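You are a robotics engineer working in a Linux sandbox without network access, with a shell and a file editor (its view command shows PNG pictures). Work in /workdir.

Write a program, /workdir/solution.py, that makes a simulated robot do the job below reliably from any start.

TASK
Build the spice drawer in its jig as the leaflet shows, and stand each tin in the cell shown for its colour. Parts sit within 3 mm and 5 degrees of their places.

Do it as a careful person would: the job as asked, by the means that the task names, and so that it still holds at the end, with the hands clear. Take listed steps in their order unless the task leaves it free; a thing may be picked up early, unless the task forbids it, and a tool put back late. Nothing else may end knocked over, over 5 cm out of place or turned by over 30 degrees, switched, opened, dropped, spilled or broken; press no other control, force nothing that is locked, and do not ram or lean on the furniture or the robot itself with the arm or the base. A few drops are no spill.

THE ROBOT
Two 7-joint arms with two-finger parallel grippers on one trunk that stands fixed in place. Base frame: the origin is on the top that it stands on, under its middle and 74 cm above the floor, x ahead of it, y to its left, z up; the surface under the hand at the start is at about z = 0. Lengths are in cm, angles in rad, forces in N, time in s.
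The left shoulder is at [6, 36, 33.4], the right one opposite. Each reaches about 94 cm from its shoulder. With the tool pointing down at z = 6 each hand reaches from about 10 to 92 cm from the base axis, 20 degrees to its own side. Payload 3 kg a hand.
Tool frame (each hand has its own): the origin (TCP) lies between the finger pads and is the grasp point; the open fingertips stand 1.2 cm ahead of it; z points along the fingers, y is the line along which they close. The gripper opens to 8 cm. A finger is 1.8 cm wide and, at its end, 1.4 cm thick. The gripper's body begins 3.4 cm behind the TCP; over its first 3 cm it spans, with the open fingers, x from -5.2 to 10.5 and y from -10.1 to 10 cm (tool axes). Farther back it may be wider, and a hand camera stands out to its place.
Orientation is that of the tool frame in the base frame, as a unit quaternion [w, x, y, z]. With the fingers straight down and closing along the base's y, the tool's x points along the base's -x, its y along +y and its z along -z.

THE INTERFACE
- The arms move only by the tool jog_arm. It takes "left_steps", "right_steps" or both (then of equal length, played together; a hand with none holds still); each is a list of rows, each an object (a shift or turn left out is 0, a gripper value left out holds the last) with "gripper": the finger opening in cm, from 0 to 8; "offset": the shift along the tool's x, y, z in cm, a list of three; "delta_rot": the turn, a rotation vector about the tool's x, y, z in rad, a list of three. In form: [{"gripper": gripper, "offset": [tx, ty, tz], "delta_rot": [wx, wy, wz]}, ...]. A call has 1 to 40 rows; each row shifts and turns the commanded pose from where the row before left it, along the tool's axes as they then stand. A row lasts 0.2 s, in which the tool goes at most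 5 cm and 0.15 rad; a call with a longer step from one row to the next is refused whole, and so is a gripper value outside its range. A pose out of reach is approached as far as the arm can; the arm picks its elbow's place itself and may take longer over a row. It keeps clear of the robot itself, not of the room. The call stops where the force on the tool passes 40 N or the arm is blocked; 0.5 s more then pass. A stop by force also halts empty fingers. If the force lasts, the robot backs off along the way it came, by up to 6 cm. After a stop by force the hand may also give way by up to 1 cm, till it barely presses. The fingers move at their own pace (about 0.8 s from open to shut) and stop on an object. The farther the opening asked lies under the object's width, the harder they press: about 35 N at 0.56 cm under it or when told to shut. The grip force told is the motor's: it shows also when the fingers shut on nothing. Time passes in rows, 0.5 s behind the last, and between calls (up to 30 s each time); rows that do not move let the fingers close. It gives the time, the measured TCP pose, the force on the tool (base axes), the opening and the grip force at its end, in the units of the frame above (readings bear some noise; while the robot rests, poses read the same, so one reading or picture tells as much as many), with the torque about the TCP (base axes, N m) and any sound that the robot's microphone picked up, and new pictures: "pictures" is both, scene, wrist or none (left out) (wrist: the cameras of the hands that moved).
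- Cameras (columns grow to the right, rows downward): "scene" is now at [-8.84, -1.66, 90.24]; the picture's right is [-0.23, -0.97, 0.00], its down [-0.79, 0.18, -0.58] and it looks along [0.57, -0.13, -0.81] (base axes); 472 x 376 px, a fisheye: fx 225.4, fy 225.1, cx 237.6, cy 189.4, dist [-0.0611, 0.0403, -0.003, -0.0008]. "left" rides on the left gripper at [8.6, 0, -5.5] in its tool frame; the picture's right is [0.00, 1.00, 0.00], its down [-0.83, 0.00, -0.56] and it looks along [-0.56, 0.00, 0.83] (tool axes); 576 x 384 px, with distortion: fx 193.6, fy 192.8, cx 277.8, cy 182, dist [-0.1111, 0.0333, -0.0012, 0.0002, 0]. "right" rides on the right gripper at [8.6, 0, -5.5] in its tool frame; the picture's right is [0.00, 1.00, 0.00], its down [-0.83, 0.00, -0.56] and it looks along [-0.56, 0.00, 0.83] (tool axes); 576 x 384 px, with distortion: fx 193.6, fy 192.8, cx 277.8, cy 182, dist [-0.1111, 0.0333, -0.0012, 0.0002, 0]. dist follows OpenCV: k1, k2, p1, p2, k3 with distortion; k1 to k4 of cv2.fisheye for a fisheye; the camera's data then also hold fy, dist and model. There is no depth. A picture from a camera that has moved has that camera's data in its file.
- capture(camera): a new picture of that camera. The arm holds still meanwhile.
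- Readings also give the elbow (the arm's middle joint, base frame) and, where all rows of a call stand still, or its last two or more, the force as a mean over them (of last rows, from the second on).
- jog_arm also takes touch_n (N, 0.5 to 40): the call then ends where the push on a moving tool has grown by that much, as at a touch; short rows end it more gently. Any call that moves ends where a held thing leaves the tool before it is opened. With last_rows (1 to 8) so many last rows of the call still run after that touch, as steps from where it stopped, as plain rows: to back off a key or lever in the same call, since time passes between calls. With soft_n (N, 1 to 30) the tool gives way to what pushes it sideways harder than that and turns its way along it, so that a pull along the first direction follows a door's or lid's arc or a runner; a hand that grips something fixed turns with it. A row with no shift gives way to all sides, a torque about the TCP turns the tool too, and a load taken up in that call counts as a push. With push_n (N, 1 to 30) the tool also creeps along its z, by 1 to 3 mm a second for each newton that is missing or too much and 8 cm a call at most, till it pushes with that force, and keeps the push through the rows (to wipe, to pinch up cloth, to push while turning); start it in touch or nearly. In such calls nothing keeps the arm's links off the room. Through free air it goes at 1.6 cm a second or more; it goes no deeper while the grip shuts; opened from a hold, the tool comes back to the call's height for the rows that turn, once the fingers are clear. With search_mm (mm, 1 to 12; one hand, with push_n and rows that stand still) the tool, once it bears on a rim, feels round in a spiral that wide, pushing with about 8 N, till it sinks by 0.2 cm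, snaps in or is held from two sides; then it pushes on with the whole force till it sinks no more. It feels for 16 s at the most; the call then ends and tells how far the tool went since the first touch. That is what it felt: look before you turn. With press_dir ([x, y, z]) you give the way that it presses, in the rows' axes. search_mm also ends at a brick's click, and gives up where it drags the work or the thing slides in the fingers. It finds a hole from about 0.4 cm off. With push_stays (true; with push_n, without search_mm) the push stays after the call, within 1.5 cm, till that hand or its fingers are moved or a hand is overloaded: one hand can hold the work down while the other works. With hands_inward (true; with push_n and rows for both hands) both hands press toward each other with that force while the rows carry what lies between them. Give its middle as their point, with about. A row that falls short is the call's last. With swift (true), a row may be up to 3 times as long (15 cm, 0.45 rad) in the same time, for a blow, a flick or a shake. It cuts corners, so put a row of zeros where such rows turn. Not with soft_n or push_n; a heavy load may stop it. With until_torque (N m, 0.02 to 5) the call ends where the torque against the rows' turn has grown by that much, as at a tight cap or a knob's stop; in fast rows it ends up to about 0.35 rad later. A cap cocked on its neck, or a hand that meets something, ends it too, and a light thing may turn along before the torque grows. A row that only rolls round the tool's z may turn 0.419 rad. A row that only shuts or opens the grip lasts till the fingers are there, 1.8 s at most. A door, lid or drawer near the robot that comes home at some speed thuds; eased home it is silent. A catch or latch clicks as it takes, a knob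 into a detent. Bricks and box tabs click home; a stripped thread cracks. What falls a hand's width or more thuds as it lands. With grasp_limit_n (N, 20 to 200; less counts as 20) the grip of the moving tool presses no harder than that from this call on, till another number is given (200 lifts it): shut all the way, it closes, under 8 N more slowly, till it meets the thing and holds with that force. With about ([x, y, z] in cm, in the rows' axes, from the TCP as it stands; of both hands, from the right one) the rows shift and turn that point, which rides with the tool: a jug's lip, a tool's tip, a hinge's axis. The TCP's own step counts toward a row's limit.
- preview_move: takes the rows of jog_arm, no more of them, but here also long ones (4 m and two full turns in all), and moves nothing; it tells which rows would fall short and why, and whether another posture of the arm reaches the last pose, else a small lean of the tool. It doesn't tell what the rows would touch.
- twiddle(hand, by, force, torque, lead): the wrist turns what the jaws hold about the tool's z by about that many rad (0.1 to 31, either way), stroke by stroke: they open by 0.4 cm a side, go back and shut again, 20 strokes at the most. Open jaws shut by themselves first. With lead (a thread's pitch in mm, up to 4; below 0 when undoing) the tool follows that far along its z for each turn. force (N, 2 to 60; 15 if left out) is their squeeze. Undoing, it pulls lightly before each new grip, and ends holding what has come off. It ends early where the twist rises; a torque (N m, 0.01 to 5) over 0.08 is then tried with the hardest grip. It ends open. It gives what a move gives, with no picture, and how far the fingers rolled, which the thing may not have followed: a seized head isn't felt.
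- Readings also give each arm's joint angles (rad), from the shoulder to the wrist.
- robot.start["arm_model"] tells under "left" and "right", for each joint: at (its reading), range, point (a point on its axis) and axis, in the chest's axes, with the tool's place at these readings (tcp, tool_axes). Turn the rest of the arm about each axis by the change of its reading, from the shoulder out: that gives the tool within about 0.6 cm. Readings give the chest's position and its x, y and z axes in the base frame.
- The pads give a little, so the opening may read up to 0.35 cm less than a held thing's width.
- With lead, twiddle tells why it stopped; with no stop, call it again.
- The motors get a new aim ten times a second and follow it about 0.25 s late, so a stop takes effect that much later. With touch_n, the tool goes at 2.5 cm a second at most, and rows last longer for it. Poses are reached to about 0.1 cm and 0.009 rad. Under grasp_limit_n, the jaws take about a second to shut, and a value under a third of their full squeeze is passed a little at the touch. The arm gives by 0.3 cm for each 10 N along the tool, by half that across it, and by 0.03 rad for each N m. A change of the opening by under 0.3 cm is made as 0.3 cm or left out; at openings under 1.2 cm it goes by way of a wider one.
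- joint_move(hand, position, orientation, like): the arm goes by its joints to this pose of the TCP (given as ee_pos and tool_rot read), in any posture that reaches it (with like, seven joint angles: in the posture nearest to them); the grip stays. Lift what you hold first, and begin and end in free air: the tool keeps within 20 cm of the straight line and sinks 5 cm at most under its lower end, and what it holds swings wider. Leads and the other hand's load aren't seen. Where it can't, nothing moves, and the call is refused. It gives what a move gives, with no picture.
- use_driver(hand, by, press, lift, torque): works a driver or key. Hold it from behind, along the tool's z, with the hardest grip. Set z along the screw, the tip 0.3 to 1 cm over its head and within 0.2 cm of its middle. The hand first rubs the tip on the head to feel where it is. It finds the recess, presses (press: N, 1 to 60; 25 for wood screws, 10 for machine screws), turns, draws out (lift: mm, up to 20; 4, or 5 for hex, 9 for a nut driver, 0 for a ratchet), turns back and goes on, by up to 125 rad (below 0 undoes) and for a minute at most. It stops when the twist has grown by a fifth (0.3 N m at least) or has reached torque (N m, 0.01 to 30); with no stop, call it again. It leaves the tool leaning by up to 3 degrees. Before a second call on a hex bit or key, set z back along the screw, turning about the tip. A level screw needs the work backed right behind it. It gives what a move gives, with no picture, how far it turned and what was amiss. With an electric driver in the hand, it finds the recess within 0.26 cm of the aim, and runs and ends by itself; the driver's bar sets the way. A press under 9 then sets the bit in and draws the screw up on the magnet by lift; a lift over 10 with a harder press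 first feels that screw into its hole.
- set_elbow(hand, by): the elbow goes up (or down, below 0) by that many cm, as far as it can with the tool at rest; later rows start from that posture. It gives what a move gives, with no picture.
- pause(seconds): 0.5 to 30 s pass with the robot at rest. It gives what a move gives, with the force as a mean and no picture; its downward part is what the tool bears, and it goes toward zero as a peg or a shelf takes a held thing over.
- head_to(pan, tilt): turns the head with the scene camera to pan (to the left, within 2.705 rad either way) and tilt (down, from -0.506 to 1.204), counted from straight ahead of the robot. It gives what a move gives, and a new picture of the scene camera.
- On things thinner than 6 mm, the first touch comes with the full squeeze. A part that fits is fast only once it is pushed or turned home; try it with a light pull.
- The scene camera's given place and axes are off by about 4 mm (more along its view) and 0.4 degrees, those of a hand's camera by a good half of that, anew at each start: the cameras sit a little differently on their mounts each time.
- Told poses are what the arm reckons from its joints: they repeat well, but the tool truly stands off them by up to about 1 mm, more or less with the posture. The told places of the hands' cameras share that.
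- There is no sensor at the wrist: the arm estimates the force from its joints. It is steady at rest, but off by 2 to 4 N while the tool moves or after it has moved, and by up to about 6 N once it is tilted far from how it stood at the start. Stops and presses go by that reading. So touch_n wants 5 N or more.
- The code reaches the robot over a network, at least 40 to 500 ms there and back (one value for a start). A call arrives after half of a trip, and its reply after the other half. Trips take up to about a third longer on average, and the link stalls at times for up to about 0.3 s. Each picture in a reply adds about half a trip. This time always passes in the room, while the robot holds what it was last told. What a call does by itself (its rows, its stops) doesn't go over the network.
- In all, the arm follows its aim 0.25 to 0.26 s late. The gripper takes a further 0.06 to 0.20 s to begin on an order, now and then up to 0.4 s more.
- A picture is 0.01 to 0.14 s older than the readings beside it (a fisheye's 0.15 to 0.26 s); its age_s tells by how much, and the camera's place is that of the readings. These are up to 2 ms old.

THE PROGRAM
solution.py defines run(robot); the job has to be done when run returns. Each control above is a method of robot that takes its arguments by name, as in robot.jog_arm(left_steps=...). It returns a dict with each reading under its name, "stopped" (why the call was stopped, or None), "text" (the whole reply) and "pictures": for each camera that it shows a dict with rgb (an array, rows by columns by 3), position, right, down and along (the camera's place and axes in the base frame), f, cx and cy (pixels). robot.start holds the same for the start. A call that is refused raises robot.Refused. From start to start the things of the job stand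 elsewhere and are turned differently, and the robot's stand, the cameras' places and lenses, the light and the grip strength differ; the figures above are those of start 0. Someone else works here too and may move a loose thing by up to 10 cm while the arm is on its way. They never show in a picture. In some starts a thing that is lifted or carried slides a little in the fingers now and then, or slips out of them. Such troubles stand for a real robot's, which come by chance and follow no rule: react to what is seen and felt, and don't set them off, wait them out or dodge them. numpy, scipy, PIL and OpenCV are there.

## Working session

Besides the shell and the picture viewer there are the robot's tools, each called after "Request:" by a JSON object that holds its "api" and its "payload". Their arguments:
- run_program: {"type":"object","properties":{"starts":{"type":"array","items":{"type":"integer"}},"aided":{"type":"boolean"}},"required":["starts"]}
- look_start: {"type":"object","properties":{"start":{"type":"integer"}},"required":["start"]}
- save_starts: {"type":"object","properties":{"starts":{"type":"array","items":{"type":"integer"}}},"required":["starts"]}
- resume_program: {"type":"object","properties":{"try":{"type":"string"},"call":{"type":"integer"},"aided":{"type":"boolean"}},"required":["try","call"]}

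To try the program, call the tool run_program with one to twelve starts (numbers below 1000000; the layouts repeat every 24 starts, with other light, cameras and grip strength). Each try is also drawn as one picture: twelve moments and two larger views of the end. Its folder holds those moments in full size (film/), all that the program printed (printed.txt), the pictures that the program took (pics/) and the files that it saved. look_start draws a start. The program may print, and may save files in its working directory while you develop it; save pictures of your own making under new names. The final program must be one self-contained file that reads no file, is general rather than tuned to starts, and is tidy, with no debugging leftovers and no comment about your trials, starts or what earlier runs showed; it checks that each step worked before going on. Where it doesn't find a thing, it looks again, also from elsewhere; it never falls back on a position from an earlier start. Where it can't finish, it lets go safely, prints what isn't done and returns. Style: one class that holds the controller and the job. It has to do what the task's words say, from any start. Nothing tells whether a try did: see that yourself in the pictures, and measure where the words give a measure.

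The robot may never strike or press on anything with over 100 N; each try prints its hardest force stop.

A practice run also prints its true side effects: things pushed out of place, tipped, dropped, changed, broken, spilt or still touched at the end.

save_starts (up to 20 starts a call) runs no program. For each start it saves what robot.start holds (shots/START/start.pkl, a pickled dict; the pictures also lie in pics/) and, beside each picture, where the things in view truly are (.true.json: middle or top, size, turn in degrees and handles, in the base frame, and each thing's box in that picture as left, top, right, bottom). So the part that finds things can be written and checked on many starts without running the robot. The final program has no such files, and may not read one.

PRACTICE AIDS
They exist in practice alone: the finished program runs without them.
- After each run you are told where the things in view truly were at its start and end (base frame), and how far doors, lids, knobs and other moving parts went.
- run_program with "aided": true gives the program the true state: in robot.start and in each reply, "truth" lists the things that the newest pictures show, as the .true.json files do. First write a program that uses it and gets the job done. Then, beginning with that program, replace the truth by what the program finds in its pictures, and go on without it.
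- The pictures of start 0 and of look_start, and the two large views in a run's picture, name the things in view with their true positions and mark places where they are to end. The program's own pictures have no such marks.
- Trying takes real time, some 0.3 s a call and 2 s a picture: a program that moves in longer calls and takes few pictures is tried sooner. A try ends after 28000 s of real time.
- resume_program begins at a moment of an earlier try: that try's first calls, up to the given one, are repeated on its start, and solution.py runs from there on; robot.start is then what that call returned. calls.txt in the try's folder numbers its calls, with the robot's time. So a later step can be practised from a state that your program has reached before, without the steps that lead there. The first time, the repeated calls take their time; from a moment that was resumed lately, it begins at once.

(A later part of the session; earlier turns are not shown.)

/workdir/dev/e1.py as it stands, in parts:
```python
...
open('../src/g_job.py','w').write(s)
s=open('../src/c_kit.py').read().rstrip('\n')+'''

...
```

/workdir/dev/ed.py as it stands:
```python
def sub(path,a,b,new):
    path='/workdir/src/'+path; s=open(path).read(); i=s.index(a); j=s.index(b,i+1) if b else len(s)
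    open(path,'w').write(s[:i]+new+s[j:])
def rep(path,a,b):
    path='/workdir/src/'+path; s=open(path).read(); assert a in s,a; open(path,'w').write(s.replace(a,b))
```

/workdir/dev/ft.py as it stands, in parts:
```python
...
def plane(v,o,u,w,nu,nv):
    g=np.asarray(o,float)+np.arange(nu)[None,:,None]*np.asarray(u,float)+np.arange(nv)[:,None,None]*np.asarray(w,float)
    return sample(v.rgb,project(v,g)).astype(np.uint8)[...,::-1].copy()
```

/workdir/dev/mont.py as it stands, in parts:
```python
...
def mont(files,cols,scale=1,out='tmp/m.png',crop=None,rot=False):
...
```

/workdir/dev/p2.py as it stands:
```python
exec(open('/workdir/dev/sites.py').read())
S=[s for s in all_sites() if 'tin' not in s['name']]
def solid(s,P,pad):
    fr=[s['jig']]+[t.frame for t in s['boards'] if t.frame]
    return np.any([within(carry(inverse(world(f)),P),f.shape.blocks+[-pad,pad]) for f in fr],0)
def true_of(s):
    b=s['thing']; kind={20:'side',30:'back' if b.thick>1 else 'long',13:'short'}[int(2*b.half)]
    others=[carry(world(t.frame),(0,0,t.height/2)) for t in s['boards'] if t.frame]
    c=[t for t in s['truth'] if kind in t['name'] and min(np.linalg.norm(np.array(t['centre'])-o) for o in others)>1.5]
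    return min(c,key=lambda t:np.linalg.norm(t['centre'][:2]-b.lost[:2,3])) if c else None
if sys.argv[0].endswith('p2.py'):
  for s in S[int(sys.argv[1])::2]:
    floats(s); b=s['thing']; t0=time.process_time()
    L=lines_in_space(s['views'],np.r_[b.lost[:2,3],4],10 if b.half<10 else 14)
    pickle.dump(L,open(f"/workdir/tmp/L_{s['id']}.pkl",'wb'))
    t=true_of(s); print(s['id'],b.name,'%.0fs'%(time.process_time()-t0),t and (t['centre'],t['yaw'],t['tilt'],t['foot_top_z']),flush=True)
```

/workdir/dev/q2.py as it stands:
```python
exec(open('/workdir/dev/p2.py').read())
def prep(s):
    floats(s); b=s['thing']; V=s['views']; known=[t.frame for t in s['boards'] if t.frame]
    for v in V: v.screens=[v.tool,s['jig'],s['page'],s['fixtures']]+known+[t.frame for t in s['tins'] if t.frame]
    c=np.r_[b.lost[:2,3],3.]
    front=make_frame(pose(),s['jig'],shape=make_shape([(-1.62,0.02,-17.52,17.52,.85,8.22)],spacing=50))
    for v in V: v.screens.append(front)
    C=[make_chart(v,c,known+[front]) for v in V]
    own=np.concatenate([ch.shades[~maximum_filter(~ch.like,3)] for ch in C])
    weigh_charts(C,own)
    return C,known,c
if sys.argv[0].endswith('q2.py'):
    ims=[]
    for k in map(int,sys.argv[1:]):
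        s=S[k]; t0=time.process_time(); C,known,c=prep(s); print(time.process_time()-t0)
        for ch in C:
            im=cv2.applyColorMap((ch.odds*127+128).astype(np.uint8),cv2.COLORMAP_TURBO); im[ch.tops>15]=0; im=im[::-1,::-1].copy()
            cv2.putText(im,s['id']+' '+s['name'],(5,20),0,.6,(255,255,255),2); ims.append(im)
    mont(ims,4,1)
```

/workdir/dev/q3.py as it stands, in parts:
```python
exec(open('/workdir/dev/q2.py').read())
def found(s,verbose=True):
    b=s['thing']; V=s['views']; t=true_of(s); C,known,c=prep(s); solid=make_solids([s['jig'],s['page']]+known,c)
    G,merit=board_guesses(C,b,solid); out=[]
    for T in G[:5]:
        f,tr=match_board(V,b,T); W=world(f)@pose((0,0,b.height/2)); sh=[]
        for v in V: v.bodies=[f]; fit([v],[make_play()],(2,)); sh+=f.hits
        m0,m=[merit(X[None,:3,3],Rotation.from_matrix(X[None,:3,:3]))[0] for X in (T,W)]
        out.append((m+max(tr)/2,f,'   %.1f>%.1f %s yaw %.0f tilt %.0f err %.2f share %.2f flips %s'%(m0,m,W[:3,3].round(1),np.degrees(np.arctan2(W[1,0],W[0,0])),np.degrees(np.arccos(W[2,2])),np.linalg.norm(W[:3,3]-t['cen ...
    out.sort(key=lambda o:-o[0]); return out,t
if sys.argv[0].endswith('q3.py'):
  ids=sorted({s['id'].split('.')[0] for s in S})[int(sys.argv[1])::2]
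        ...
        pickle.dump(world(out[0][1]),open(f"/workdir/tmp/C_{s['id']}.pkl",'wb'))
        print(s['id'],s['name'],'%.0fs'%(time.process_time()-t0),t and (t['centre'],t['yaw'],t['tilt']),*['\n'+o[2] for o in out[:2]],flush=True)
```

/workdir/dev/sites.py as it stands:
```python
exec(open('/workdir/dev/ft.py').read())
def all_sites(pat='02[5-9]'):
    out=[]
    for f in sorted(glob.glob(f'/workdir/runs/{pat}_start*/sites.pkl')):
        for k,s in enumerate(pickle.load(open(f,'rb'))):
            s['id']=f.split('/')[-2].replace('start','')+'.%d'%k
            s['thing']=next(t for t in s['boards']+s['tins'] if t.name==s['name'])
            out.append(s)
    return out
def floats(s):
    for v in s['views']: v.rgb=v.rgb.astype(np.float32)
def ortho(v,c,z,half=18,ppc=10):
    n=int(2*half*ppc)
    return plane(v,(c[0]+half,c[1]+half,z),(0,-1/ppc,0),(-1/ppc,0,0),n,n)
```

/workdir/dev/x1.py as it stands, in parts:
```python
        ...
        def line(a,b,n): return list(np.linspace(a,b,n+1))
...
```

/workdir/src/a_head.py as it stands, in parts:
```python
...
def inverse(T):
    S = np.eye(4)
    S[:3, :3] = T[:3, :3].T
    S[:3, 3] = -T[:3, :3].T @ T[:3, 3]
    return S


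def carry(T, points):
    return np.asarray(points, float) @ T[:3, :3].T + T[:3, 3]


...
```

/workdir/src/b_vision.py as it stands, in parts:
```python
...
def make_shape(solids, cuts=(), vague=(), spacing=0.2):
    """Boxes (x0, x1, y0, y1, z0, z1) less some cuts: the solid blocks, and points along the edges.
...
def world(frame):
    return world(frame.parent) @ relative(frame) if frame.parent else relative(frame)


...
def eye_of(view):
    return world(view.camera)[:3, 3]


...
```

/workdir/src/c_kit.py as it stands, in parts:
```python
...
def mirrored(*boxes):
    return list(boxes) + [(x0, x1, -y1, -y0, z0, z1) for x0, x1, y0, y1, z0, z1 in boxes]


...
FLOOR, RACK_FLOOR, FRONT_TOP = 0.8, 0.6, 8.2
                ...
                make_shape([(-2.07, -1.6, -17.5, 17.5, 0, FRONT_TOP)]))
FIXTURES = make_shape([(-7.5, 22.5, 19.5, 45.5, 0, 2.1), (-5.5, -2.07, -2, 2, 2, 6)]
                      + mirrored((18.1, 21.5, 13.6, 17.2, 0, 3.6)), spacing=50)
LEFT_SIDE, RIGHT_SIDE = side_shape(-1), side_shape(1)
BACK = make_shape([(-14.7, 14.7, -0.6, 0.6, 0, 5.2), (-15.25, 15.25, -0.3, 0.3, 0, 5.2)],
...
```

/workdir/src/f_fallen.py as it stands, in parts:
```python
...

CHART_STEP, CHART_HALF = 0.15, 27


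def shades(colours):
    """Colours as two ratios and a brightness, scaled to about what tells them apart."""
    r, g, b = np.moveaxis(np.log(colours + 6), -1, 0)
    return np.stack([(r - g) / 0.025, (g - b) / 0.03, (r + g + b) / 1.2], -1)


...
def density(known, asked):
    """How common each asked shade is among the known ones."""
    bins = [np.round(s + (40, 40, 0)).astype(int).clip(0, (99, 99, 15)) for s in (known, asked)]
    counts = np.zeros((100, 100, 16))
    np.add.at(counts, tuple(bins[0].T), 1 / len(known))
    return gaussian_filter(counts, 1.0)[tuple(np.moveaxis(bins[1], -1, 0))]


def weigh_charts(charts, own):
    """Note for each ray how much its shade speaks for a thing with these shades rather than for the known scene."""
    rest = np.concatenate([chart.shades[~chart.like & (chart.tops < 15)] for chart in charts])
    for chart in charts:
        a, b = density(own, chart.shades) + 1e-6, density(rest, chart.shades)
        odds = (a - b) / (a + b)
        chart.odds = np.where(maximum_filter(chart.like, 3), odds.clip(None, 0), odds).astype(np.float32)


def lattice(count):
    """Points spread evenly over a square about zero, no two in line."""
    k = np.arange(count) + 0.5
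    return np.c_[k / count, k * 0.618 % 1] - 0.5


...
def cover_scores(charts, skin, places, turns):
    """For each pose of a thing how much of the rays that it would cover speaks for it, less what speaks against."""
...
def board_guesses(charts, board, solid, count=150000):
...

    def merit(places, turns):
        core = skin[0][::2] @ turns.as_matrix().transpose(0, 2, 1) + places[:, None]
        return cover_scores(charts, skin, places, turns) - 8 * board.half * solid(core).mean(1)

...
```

```bash
cd /workdir && grep -H -B1 "slipped" runs/*/trace.txt | grep -v "^--" | grep -v "raise Runtime" | grep -v "025_" | cut -c1-230 | head -40; echo; for r in 27 28 34; do grep -H -E "DROP|TROUBLE" runs/025_start$r/trace.txt | cut -c1-200; done
```

```text
runs/023_start18/trace.txt-  File "solution.py", line 722, in jog
runs/023_start18/trace.txt:RuntimeError: the tin for cell 8 has slipped out of the fingers
runs/024_start29/trace.txt-  #122 STOP stopped in row 4 (left hand): the held thing left the tool; the commanded pose is now the measured one [37.43, 30.9, 10.18] [0.1, 1.6, -0.5]
runs/024_start29/trace.txt:#122 TROUBLE the back has slipped out of the fingers
runs/024_start29/trace.txt-  File "solution.py", line 722, in jog
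runs/024_start29/trace.txt:RuntimeError: the back has slipped out of the fingers

runs/025_start27/trace.txt:#75 DROP left side [38.92 32.25 15.  ]
runs/025_start27/trace.txt:#77 TROUBLE the left side has slipped out of the fingers
runs/025_start27/trace.txt:#99 DROP short divider 4 [31.16 60.65 12.02]
runs/025_start27/trace.txt:#101 TROUBLE the short divider 4 has slipped out of the fingers
runs/025_start27/trace.txt:#126 TROUBLE the tin for cell 4 has slipped out of the fingers
runs/025_start27/trace.txt:#150 DROP tin for cell 5 [45.03  1.68 16.45]
runs/025_start27/trace.txt:#152 TROUBLE the tin for cell 5 has slipped out of the fingers
runs/025_start27/trace.txt:#176 DROP tin for cell 2 [ 40.6  -27.74  16.46]
runs/025_start27/trace.txt:#178 TROUBLE the tin for cell 2 has slipped out of the fingers
runs/025_start34/trace.txt:#137 DROP back [45.71 22.35 15.04]
runs/025_start34/trace.txt:#139 TROUBLE the back has slipped out of the fingers
runs/025_start34/trace.txt:#173 DROP short divider 4 [40.67 40.79 15.01]
runs/025_start34/trace.txt:#175 TROUBLE the short divider 4 has slipped out of the fingers
runs/025_start34/trace.txt:#197 TROUBLE the tin for cell 1 has slipped out of the fingers
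runs/025_start34/trace.txt:#221 DROP tin for cell 2 [ 33.38 -17.04  16.48]
runs/025_start34/trace.txt:#223 TROUBLE the tin for cell 2 has slipped out of the fingers
runs/025_start34/trace.txt:#245 DROP tin for cell 5 [44.37 -4.85 13.98]
runs/025_start34/trace.txt:#247 TROUBLE the tin for cell 5 has slipped out of the fingers
```

```bash
cd /workdir/dev && export OMP_NUM_THREADS=1 OPENBLAS_NUM_THREADS=1 && cat > q4.py <<'E'
exec(open('/workdir/dev/p2.py').read())
ims=[]
for i in ('025_31.1','025_25.0'):
    s=next(s for s in S if s['id']==i); floats(s); J=world(s['jig'])
    for v in s['views'][:4]:
        e=carry(inverse(J),eye_of(v))
        im=plane(v,carry(J,(12,47,1.8)),(0,-.02,0),(-.1,0,0),1450,60)
        for y in range(19,47): cv2.line(im,(int((47-y)*50),0),(int((47-y)*50),12),(0,255,0),1); cv2.putText(im,str(y),(int((47-y)*50)+2,12),0,.4,(0,255,255),1)
        cv2.circle(im,(int((47-e[1])*50),50),4,(0,0,255),-1)
        ims.append(im)
s=next(s for s in S if s['id']=='025_31.1'); J=world(s['jig'])
ims.append(plane(s['views'][1],carry(J,(25,47,1.8)),(0,-.02,0),(-.1,0,0),1450,360))
cv2.imwrite('/workdir/tmp/m.png',np.concatenate(ims))
E
python q4.py
```

```text
(no output)
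```

View /workdir/tmp/m.png

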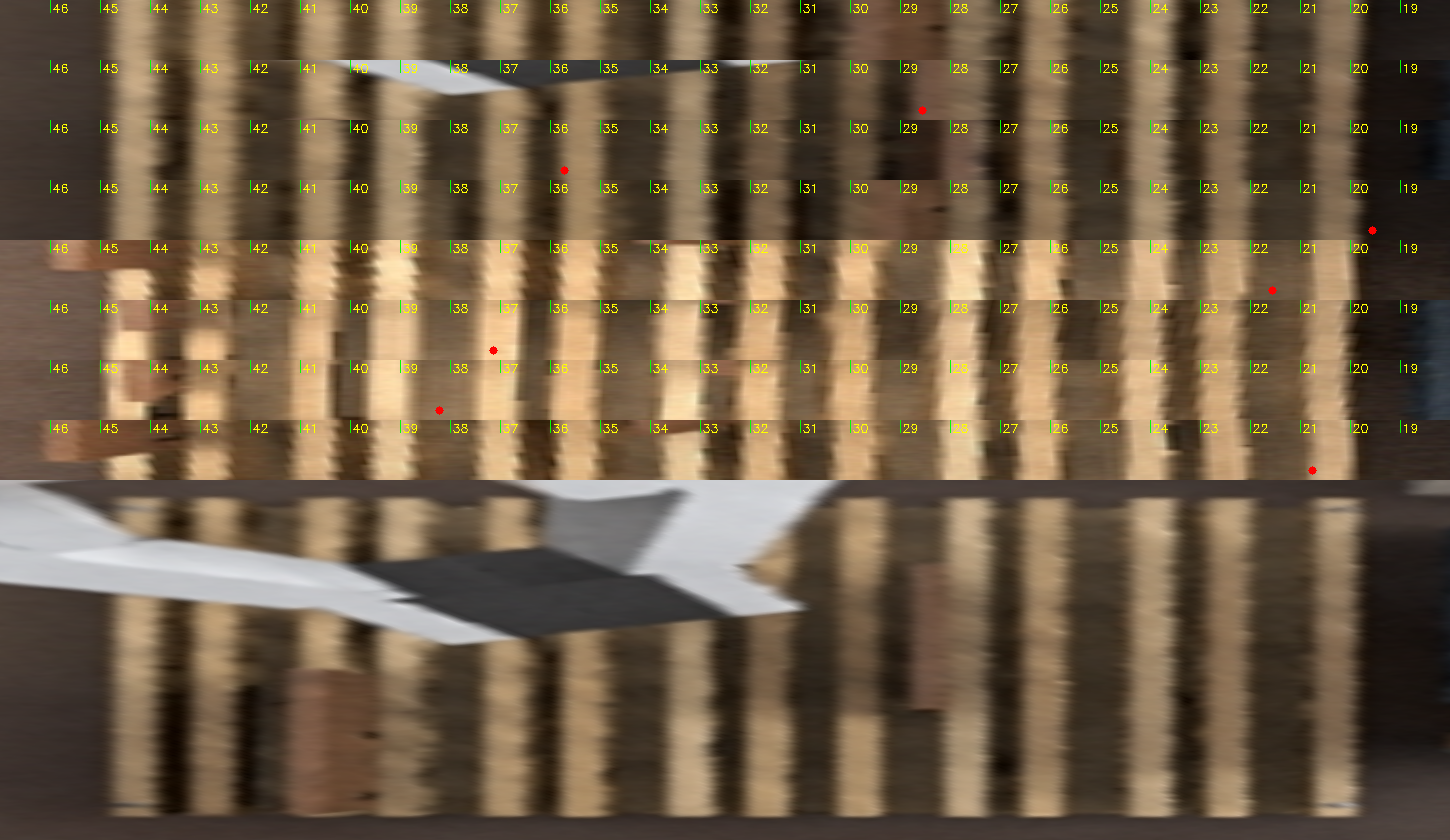

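```bash
cd /workdir/dev && export OMP_NUM_THREADS=1 OPENBLAS_NUM_THREADS=1 && python - <<'E'
from ed import *
sub('c_kit.py','FIXTURES =','LEFT_SIDE, RIGHT','''RAILS = [(-8.4, 23.2, y, y + 0.8, 0, 1.8) for k, half in enumerate([0.7] * 3 + [0.4] * 4)
         for y in 21.5 + 3.7 * k + np.array([half, -half - 0.8])]
FIXTURES = make_shape(RAILS + [(-8.4, 23.2, 20, 44.9, 0, RACK_FLOOR), (-5.5, -2.07, -2, 2, 2, 6)]
                      + mirrored((18.1, 21.5, 13.6, 17.2, 0, 3.6)), spacing=50)
''')
E
sed -i "s/    floats(s); b=s\['thing'\]; V=s\['views'\]; known=/    s['fixtures'].shape=FIXTURES; floats(s); b=s['thing']; V=s['views']; known=/" q2.py
sed -i "s/make_solids(\[s\['jig'\],s\['page'\]\]/make_solids([s['jig'],s['page'],s['fixtures']]/" q3.py
sed -i "s/for o in out\[:2\]/for o in out[:2 if 'short' in s['name'] else 1]/" q3.py
(python q3.py 0 > ../tmp/a.txt 2>&1 & python q3.py 1 > ../tmp/b.txt 2>&1; wait); cat ../tmp/a.txt ../tmp/b.txt | grep -A2 short | grep -v -E "side|long|back|^--"
```

```text
025_24.1 short divider 4 7s ([33.6, 58.3, 2.1], 0.0, 36) 
   22.3>15.0 [33.8 58.1  2.4] yaw 3 tilt 49 err 0.40 share 0.66 flips [-16. -24. -18. -22.] 
   22.6>16.3 [33.8 57.9  2.9] yaw -179 tilt 132 err 0.89 share 0.70 flips [-27. -22. -22. -20.]
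025_26.1 short divider 4 5s ([37.8, 40.9, 2.1], 0.0, 36) 
   33.6>31.5 [37.7 40.7  2.5] yaw 1 tilt 51 err 0.50 share 0.72 flips [ -8. -17. -25. -16.]
025_30.1 short divider 4 7s ([36.4, 38.3, 2.1], 0.0, 36) 
   27.9>21.0 [35.9 38.   3.2] yaw 3 tilt 80 err 1.29 share 0.57 flips [-11. -12. -22. -17.] 
   26.5>18.3 [36.3 38.   2.7] yaw -177 tilt 131 err 0.63 share 0.71 flips [-13. -24. -10. -17.]
025_36.1 short divider 4 7s ([39.3, 44.6, 2.1], 0.0, 36) 
   22.9>14.1 [39.5 44.4  4.6] yaw 6 tilt 70 err 2.51 share 0.55 flips [-17.  -6. -12. -14.] 
   21.6>12.4 [39.7 44.4  4.4] yaw 2 tilt 99 err 2.29 share 0.63 flips [-12. -11. -13. -13.]
025_44.1 short divider 4 6s ([38.4, 39.0, 2.1], 5.0, 90) 
   46.4>43.4 [38.4 38.9  2.2] yaw 4 tilt 92 err 0.09 share 0.91 flips [-12.  10. -13. -14.] 
   46.7>44.0 [38.4 39.   2.2] yaw 4 tilt 91 err 0.13 share 0.92 flips [-14.   6.  -9. -17.]
025_25.0 short divider 1 6s ([48.3, 39.8, 2.4], 0.0, 9) 
   23.6>21.3 [48.4 39.8  2.9] yaw -0 tilt 9 err 0.47 share 0.69 flips [  5. -14.  -8.  -5.] 
   24.6>20.2 [48.4 39.5  2.3] yaw -180 tilt 15 err 0.28 share 0.87 flips [ -2. -14.  -6.  -1.]
025_25.1 short divider 4 7s ([41.1, 23.4, 2.5], -1.0, 0) 
   3.0>-0.7 [38.5 23.1  6.6] yaw 179 tilt 17 err 4.85 share 0.62 flips [-6. -4. -4. -8.] 
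   3.6>0.9 [42.1 22.8  6.5] yaw 178 tilt 21 err 4.16 share 0.62 flips [-12. -11. -15.  -8.]
025_27.1 short divider 4 6s ([29.1, 60.7, 2.4], 0.0, 0) 
   18.2>14.5 [29.2 60.5  2.5] yaw -0 tilt 5 err 0.27 share 0.96 flips [ -0. -15. -13.  -5.] 
   19.5>12.3 [29.2 60.5  2.5] yaw -0 tilt 5 err 0.27 share 0.95 flips [  0. -13. -12.  -5.]
025_31.0 short divider 2 6s ([46.3, 33.0, 6.1], 2.0, 88) 
   43.3>39.0 [46.1 32.9  6.1] yaw 1 tilt 88 err 0.18 share 0.94 flips [36.  3.  8. 19.] 
   41.5>38.6 [46.2 32.9  6.1] yaw 1 tilt 93 err 0.17 share 0.92 flips [ 4. 32. 18.  9.]
025_31.1 short divider 4 5s ([38.7, 55.6, 2.4], 0.0, 0) 
   22.4>21.3 [38.6 55.5  2.5] yaw 180 tilt 1 err 0.22 share 0.83 flips [ -2. -15. -11.   2.]
025_34.1 short divider 4 7s None 
   14.1>11.2 [36.7 44.2  4.6] yaw 1 tilt 3 err -1.00 share 0.61 flips [-15.  -2.  -6. -19.] 
   14.5>10.8 [36.6 44.4  3.4] yaw 0 tilt 8 err -1.00 share 0.79 flips [ -3. -14. -15.  -5.]
025_38.1 short divider 4 7s ([38.2, 36.5, 3.5], 0.0, 21) 
   18.8>18.1 [38.  36.3  4.2] yaw -0 tilt 14 err 0.76 share 0.75 flips [  5. -12. -12.  -2.] 
   19.1>13.8 [38.  36.5  3.6] yaw 0 tilt 21 err 0.25 share 0.84 flips [  2. -13. -15.  -8.]
```

```bash
cd /workdir/dev && export OMP_NUM_THREADS=1 OPENBLAS_NUM_THREADS=1 && python - <<'E'
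from ed import *
rep('f_fallen.py',"- 8 * board.half * solid(core).mean(1)","- board.half * (8 * solid(core).mean(1) + 0.35 * places[:, 2])")
rep('f_fallen.py',"odds = (a - b) / (a + b)","odds = (a - 2 * b) / (a + 2 * b)")
rep('f_fallen.py',"odds.clip(None, 0), odds)","odds.clip(None, 0.1), odds)")
E
(python q3.py 0 > ../tmp/a.txt 2>&1 & python q3.py 1 > ../tmp/b.txt 2>&1; wait); cat ../tmp/a.txt ../tmp/b.txt | grep -A1 "^025" | grep -v "^--" | cut -c1-110
```

```text
025_24.0 right side 7s ([44.4, 20.6, 3.4], 0.0, 180) 
   31.3>26.8 [44.3 20.6  3.4] yaw 1 tilt 1 err 0.14 share 0.82 flips [ 1. 19.  1.  5.]
025_24.1 short divider 4 7s ([33.6, 58.3, 2.1], 0.0, 36) 
   13.7>9.7 [33.6 58.3  2.2] yaw 0 tilt 36 err 0.10 share 0.85 flips [-7. -8. -7. -7.] 
025_26.0 front long divider 6s ([38.2, 37.1, 2.1], -12.0, 90) 
   41.9>38.2 [38.2 37.1  2.1] yaw -12 tilt 89 err 0.05 share 0.89 flips [40. -3. -3. 39.]
025_26.1 short divider 4 6s ([37.8, 40.9, 2.1], 0.0, 36) 
   24.3>18.1 [37.6 40.9  1.9] yaw -0 tilt 52 err 0.25 share 0.77 flips [ -6. -23. -24. -15.]
025_30.0 left side 8s ([39.6, 12.3, 4.3], 0.0, 5) 
   9.5>4.0 [39.4 12.4  4.4] yaw 0 tilt 5 err 0.21 share 0.92 flips [32. -2.  9. -1.]
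025_30.1 short divider 4 7s ([36.4, 38.3, 2.1], 0.0, 36) 
   15.6>12.8 [36.2 38.3  2.2] yaw 0 tilt 36 err 0.25 share 0.85 flips [ -0. -10. -15. -11.] 
025_33.0 back 9s ([47.6, 2.0, 3.4], -90.0, 0) 
   17.3>13.5 [47.7  2.   3.3] yaw -90 tilt 0 err 0.13 share 0.90 flips [ 33. -22.  32. -21.]
025_36.0 rear long divider 8s ([39.4, 15.7, 4.8], -78.0, 93) 
   18.9>19.2 [39.3 15.7  4.8] yaw -78 tilt 93 err 0.12 share 0.89 flips [ 7. 57. 54.  9.]
025_36.1 short divider 4 7s ([39.3, 44.6, 2.1], 0.0, 36) 
   9.8>7.2 [39.1 44.7  2.8] yaw 0 tilt 18 err 0.72 share 0.71 flips [ -2.  -9. -11.  -4.] 
025_44.0 rear long divider 8s ([44.2, 22.2, 6.3], -76.0, 90) 
   24.4>20.9 [44.2 22.1  6.3] yaw 104 tilt 91 err 0.08 share 0.92 flips [ 6. 48. 53.  4.]
025_44.1 short divider 4 6s ([38.4, 39.0, 2.1], 5.0, 90) 
   34.5>31.7 [38.4 39.   2.2] yaw 4 tilt 93 err 0.10 share 0.90 flips [-11.  12. -10. -11.] 
025_25.0 short divider 1 6s ([48.3, 39.8, 2.4], 0.0, 9) 
   16.2>12.4 [48.4 39.6  2.3] yaw -180 tilt 15 err 0.26 share 0.85 flips [ -3. -14.  -6.  -1.]
025_25.1 short divider 4 7s ([41.1, 23.4, 2.5], -1.0, 0) 
   -0.5>-0.5 [61.5 14.3  0.2] yaw 7 tilt 93 err 22.50 share nan flips [0. 0. 0. 0.] 
025_27.0 left side 8s ([41.8, 30.7, 2.7], -6.0, 90) 
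   6.7>-2.1 [41.8 30.6  2.7] yaw -6 tilt 90 err 0.07 share 0.80 flips [-10.   7. -12.   6.]
025_27.1 short divider 4 5s ([29.1, 60.7, 2.4], 0.0, 0) 
   10.7>5.7 [29.2 60.5  2.5] yaw -0 tilt 5 err 0.27 share 0.95 flips [ -4. -12. -15.  -4.]
025_31.0 short divider 2 6s ([46.3, 33.0, 6.1], 2.0, 88) 
   21.1>17.3 [46.1 32.9  6.1] yaw 1 tilt 88 err 0.17 share 0.94 flips [36.  3.  9. 19.] 
025_31.1 short divider 4 6s ([38.7, 55.6, 2.4], 0.0, 0) 
   13.9>10.1 [38.6 55.7  2.5] yaw 180 tilt 8 err 0.18 share 0.71 flips [ -3. -16. -12.  -3.]
025_34.0 back 8s ([48.0, 26.5, 5.8], -52.0, 106) 
   -2.7>-2.7 [62.6 11.8  0.5] yaw -98 tilt 98 err 21.37 share nan flips [0. 0. 0. 0.]
025_34.1 short divider 4 7s None 
   0.2>-1.3 [37.  44.1  3.1] yaw -1 tilt 15 err -1.00 share 0.68 flips [  2.  -8. -12.   1.] 
025_38.0 front long divider 7s ([39.6, 22.9, 3.6], -34.0, 0) 
   28.3>27.2 [39.5 22.8  3.6] yaw 145 tilt 0 err 0.16 share 0.78 flips [27.  1.  2. 31.]
025_38.1 short divider 4 7s ([38.2, 36.5, 3.5], 0.0, 21) 
   9.8>5.1 [38.  36.5  3.5] yaw -0 tilt 22 err 0.22 share 0.76 flips [  1. -18. -14.  -4.] 
```

```bash
cd /workdir/dev && export OMP_NUM_THREADS=1 OPENBLAS_NUM_THREADS=1 && cat > q5.py <<'E'
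exec(open('/workdir/dev/p2.py').read())
s=next(s for s in S if s['id']=='025_24.0'); floats(s); J=world(s['jig']); ims=[]
for k,z in ((0,2.1),(1,2.1),(2,2.1),(3,2.1)):
    v=s['views'][k]; im=plane(v,carry(J,(25,21,z)),(0,-.055,0),(-.055,0,0),760,600)
    im=np.clip(im*1.5,0,255).astype(np.uint8)
    for y in range(-20,21,2): cv2.line(im,(int((21-y)/.055),0),(int((21-y)/.055),12),(0,255,0),1); cv2.putText(im,str(y),(int((21-y)/.055)+2,22),0,.4,(0,255,255),1)
    for x in range(-6,25,2): cv2.line(im,(0,int((25-x)/.055)),(12,int((25-x)/.055)),(0,255,0),1); cv2.putText(im,str(x),(12,int((25-x)/.055)+4),0,.4,(0,255,255),1)
    e=carry(inverse(J),eye_of(v)); cv2.circle(im,(int((21-e[1])/.055),int((25-e[0])/.055)),4,(0,0,255),-1); print(e)
    ims.append(im)
mont(ims,2,1)
E
python q5.py
```

```text
[ 3.87  -3.346 29.233]
[10.508 10.526 29.142]
[22.746  5.74  29.112]
[ 14.898 -10.164  29.202]
```

View /workdir/tmp/m.png

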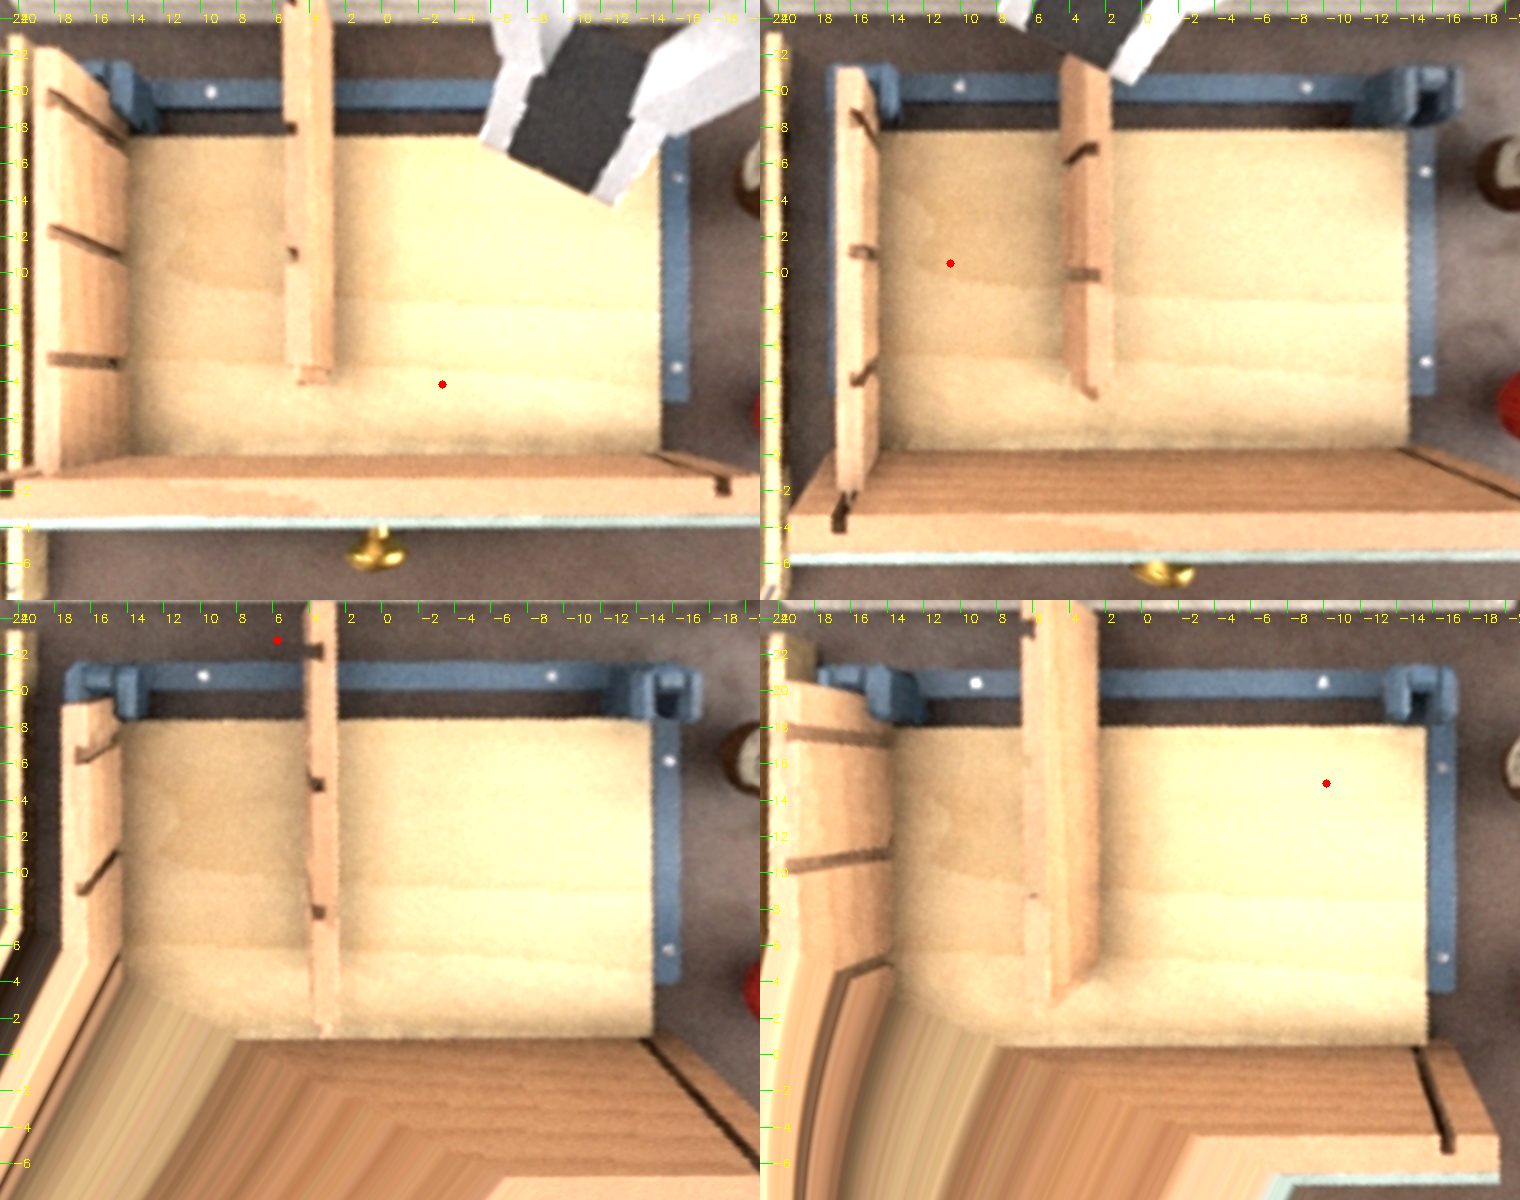

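```bash
cd /workdir/dev && export OMP_NUM_THREADS=1 OPENBLAS_NUM_THREADS=1 && python - <<'E'
from ed import *
sub('f_fallen.py','def weigh_charts','def lattice','''def weigh_charts(charts, own):
    """Note for each ray how much its shade speaks for a thing with these shades rather than for the known scene."""
    for chart in charts:
        chart.odds = np.zeros(chart.tops.shape)
    for caution in CAUTION:
        rest = np.concatenate([c.shades[~c.like & (c.tops < 15) & (gaussian_filter(c.odds, 2) < 0.3)] for c in charts])
        for chart in charts:
            a, b = density(own, chart.shades) + 1e-6, caution * density(rest, chart.shades)
            odds = (a - b) / (a + b)
            chart.odds = np.where(maximum_filter(chart.like, 3), odds.clip(None, 0.1), odds).astype(np.float32)


''')
rep('f_fallen.py',"CHART_STEP, CHART_HALF = 0.15, 27","CHART_STEP, CHART_HALF = 0.15, 27\nCAUTION = (1, 2)")
rep('f_fallen.py',"cover_scores(charts, skin, places, turns) - board.half * (8 * solid(core).mean(1) + 0.35 * places[:, 2])","cover_scores(charts, skin, places, turns) * np.exp(-weight * places[:, 2]) - 6 * board.half * solid(core).mean(1)")
rep('f_fallen.py',"    def merit(places, turns):","    def merit(places, turns, weight=0.12):")
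E
sed -i "s/Rotation.from_matrix(X\[None,:3,:3\]))/Rotation.from_matrix(X[None,:3,:3]),0)/; s/^if sys.argv\[0\].endswith('q3.py'):/&\n  exec(sys.argv[2])/; s/print(s\['id'\],s\['name'\],.*/print(s['id'][4:],s['name'][:5],t and (t['yaw'],t['tilt']),out[0][2],flush=True)/" q3.py
for c in "CAUTION=(1,)" "CAUTION=(1,2)"; do (python q3.py 0 "$c" > ../tmp/a.txt 2>&1 & python q3.py 1 "$c" > ../tmp/b.txt 2>&1; wait); echo $c; cat ../tmp/a.txt ../tmp/b.txt | cut -c1-130; done
```

```text
CAUTION=(1,)
24.0 right (0.0, 180)    56.7>53.6 [44.3 20.6  3.4] yaw 1 tilt 1 err 0.15 share 0.82 flips [ 1. 18.  2.  6.]
24.1 short (0.0, 36)    20.7>13.6 [33.7 58.3  2.4] yaw 177 tilt 128 err 0.30 share 0.57 flips [-12. -14. -17.  -9.]
26.0 front (-12.0, 90)    82.5>80.0 [38.2 37.1  2.1] yaw -12 tilt 89 err 0.05 share 0.89 flips [40. -4. -4. 37.]
26.1 short (0.0, 36)    34.4>28.8 [37.6 40.9  2.1] yaw -1 tilt 54 err 0.16 share 0.75 flips [ -4. -22. -18. -19.]
30.0 left  (0.0, 5)    41.0>37.6 [39.4 12.4  4.4] yaw 0 tilt 5 err 0.21 share 0.92 flips [28.  2.  5. -4.]
30.1 short (0.0, 36)    26.5>21.1 [36.1 37.7  2.3] yaw 0 tilt 70 err 0.68 share 0.62 flips [-23.  -7. -21. -19.]
33.0 back (-90.0, 0)    51.5>50.1 [47.7  2.   3.4] yaw -90 tilt 1 err 0.09 share 0.93 flips [-25.  28. -24.  26.]
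36.0 rear  (-78.0, 93)    77.0>78.7 [39.3 15.7  4.8] yaw -78 tilt 93 err 0.12 share 0.90 flips [55.  2.  2. 53.]
36.1 short (0.0, 36)    19.2>15.1 [39.2 44.6  2.1] yaw 2 tilt 39 err 0.15 share 0.78 flips [ -0. -19. -13.  -6.]
44.0 rear  (-76.0, 90)    85.5>85.0 [44.2 22.1  6.3] yaw 104 tilt 91 err 0.08 share 0.92 flips [ 7. 48. 53.  4.]
44.1 short (5.0, 90)    45.5>43.5 [38.4 38.9  2.2] yaw 4 tilt 90 err 0.09 share 0.93 flips [-10.  11. -10. -10.]
25.0 short (0.0, 9)    24.4>16.6 [48.3 39.5  2.3] yaw 0 tilt 16 err 0.31 share 0.87 flips [ -3. -15.  -6.  -3.]
25.1 short (-1.0, 0)    5.1>0.8 [36.1 21.8  6.4] yaw 179 tilt 19 err 6.55 share 0.48 flips [ -1. -14.  -7.   4.]
27.0 left  (-6.0, 90)    54.4>49.2 [41.9 30.7  2.6] yaw -6 tilt 88 err 0.11 share 0.88 flips [-12.   8. -12.   4.]
27.1 short (0.0, 0)    19.5>14.0 [29.2 60.4  2.5] yaw -0 tilt 5 err 0.27 share 0.95 flips [  0. -14. -12.  -4.]
31.0 short (2.0, 88)    45.0>41.3 [46.1 32.9  6.1] yaw 1 tilt 88 err 0.17 share 0.94 flips [36.  3.  9. 19.]
31.1 short (0.0, 0)    22.3>18.9 [38.6 55.7  2.5] yaw 180 tilt 8 err 0.17 share 0.70 flips [ -4. -16. -11.  -3.]
34.0 back (-52.0, 106)    62.2>55.9 [47.9 26.4  5.4] yaw 128 tilt 88 err 0.45 share 0.78 flips [45. -0. 51. -0.]
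34.1 short None    15.1>13.6 [36.6 44.1  4. ] yaw -179 tilt 5 err -1.00 share 0.83 flips [  4.  -9. -10.   5.]
38.0 front (-34.0, 0)    55.4>53.8 [39.5 22.8  3.6] yaw 145 tilt 0 err 0.16 share 0.78 flips [27. -0.  1. 32.]
38.1 short (0.0, 21)    21.7>17.3 [38.  36.5  3.5] yaw -0 tilt 22 err 0.21 share 0.76 flips [  2. -19. -15.  -3.]
CAUTION=(1,2)
24.0 right (0.0, 180)    54.4>51.1 [44.3 20.6  3.4] yaw 1 tilt 1 err 0.15 share 0.82 flips [ 1. 19.  2.  5.]
24.1 short (0.0, 36)    21.0>17.6 [33.7 58.3  2.3] yaw 2 tilt 44 err 0.20 share 0.69 flips [-13. -18. -13. -14.]
26.0 front (-12.0, 90)    119.1>118.9 [38.2 37.1  2.1] yaw 168 tilt 88 err 0.06 share 0.89 flips [-5. 43. 43. -4.]
26.1 short (0.0, 36)    33.7>28.6 [37.6 40.8  2.3] yaw -1 tilt 35 err 0.30 share 0.86 flips [  2. -17. -14. -14.]
30.0 left  (0.0, 5)    35.0>29.3 [39.4 12.4  4.4] yaw 0 tilt 5 err 0.20 share 0.93 flips [33. -4.  7. -1.]
30.1 short (0.0, 36)    25.9>22.7 [36.2 38.3  2.2] yaw 0 tilt 36 err 0.25 share 0.85 flips [ -0. -11. -14. -10.]
33.0 back (-90.0, 0)    47.5>44.6 [47.7  2.   3.4] yaw -90 tilt 1 err 0.09 share 0.93 flips [-22.  28. -21.  27.]
36.0 rear  (-78.0, 93)    104.6>109.4 [39.3 15.7  4.8] yaw -78 tilt 93 err 0.12 share 0.90 flips [55.  2.  2. 53.]
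36.1 short (0.0, 36)    19.6>16.1 [39.1 44.7  2.9] yaw -2 tilt 32 err 0.82 share 0.77 flips [  1.  -9. -12.  -6.]
44.0 rear  (-76.0, 90)    108.0>105.9 [44.2 22.1  6.3] yaw 104 tilt 91 err 0.08 share 0.91 flips [ 4. 49. 53.  2.]
44.1 short (5.0, 90)    46.5>43.8 [38.4 38.9  2.2] yaw 4 tilt 89 err 0.10 share 0.94 flips [ -9.  12.  -8. -10.]
25.0 short (0.0, 9)    24.2>21.0 [48.4 39.6  2.3] yaw -180 tilt 14 err 0.26 share 0.87 flips [ -3. -14.  -6.  -2.]
25.1 short (-1.0, 0)    3.0>0.3 [36.5 23.3  3.6] yaw 178 tilt 11 err 4.72 share 0.66 flips [-3. -5. -7. -2.]
27.0 left  (-6.0, 90)    72.0>62.7 [41.8 30.7  2.7] yaw -6 tilt 90 err 0.07 share 0.81 flips [ -8.   7. -12.   7.]
27.1 short (0.0, 0)    18.4>12.8 [29.2 60.5  2.5] yaw -0 tilt 5 err 0.27 share 0.95 flips [  0. -12. -13.  -4.]
31.0 short (2.0, 88)    51.5>48.3 [46.2 32.9  6.1] yaw 1 tilt 89 err 0.17 share 0.94 flips [36.  8.  9. 22.]
31.1 short (0.0, 0)    21.0>20.3 [38.6 55.5  2.5] yaw 180 tilt 1 err 0.22 share 0.84 flips [  1. -11.  -8.   6.]
34.0 back (-52.0, 106)    13.2>3.5 [48.1 26.5  5.4] yaw -52 tilt 130 err 0.42 share 0.41 flips [53. 16. 51. 14.]
34.1 short None    14.1>12.2 [36.7 44.   3.6] yaw 0 tilt 2 err -1.00 share 0.92 flips [ 10.  -8. -11.   8.]
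38.0 front (-34.0, 0)    58.6>56.9 [39.5 22.8  3.6] yaw 145 tilt 0 err 0.16 share 0.78 flips [27. -0.  1. 32.]
38.1 short (0.0, 21)    21.9>15.6 [38.  36.5  3.7] yaw 0 tilt 20 err 0.26 share 0.84 flips [  0. -16. -15.  -5.]
```

```bash
cd /workdir/dev && export OMP_NUM_THREADS=1 OPENBLAS_NUM_THREADS=1 && cat > q6.py <<'E'
exec(open('/workdir/dev/q2.py').read())
ims=[]
for i in sys.argv[1:]:
    s=next(s for s in S if s['id'].endswith(i)); C,known,c=prep(s)
    for ch,v in list(zip(C,s['views']))[::3]:
        im=cv2.applyColorMap((ch.odds*127+128).astype(np.uint8),cv2.COLORMAP_TURBO); im[ch.tops>15]=0; im=im[::-1,::-1].copy()
        cv2.putText(im,s['id']+' '+s['name'],(5,20),0,.6,(255,255,255),2); ims.append(im)
        ims.append(plane(v,(*(ch.corner+54),0),(0,-.15,0),(-.15,0,0),361,361))
mont(ims,4,1)
E
python q6.py 34.0 25.1 36.1
```

```text
(no output)
```

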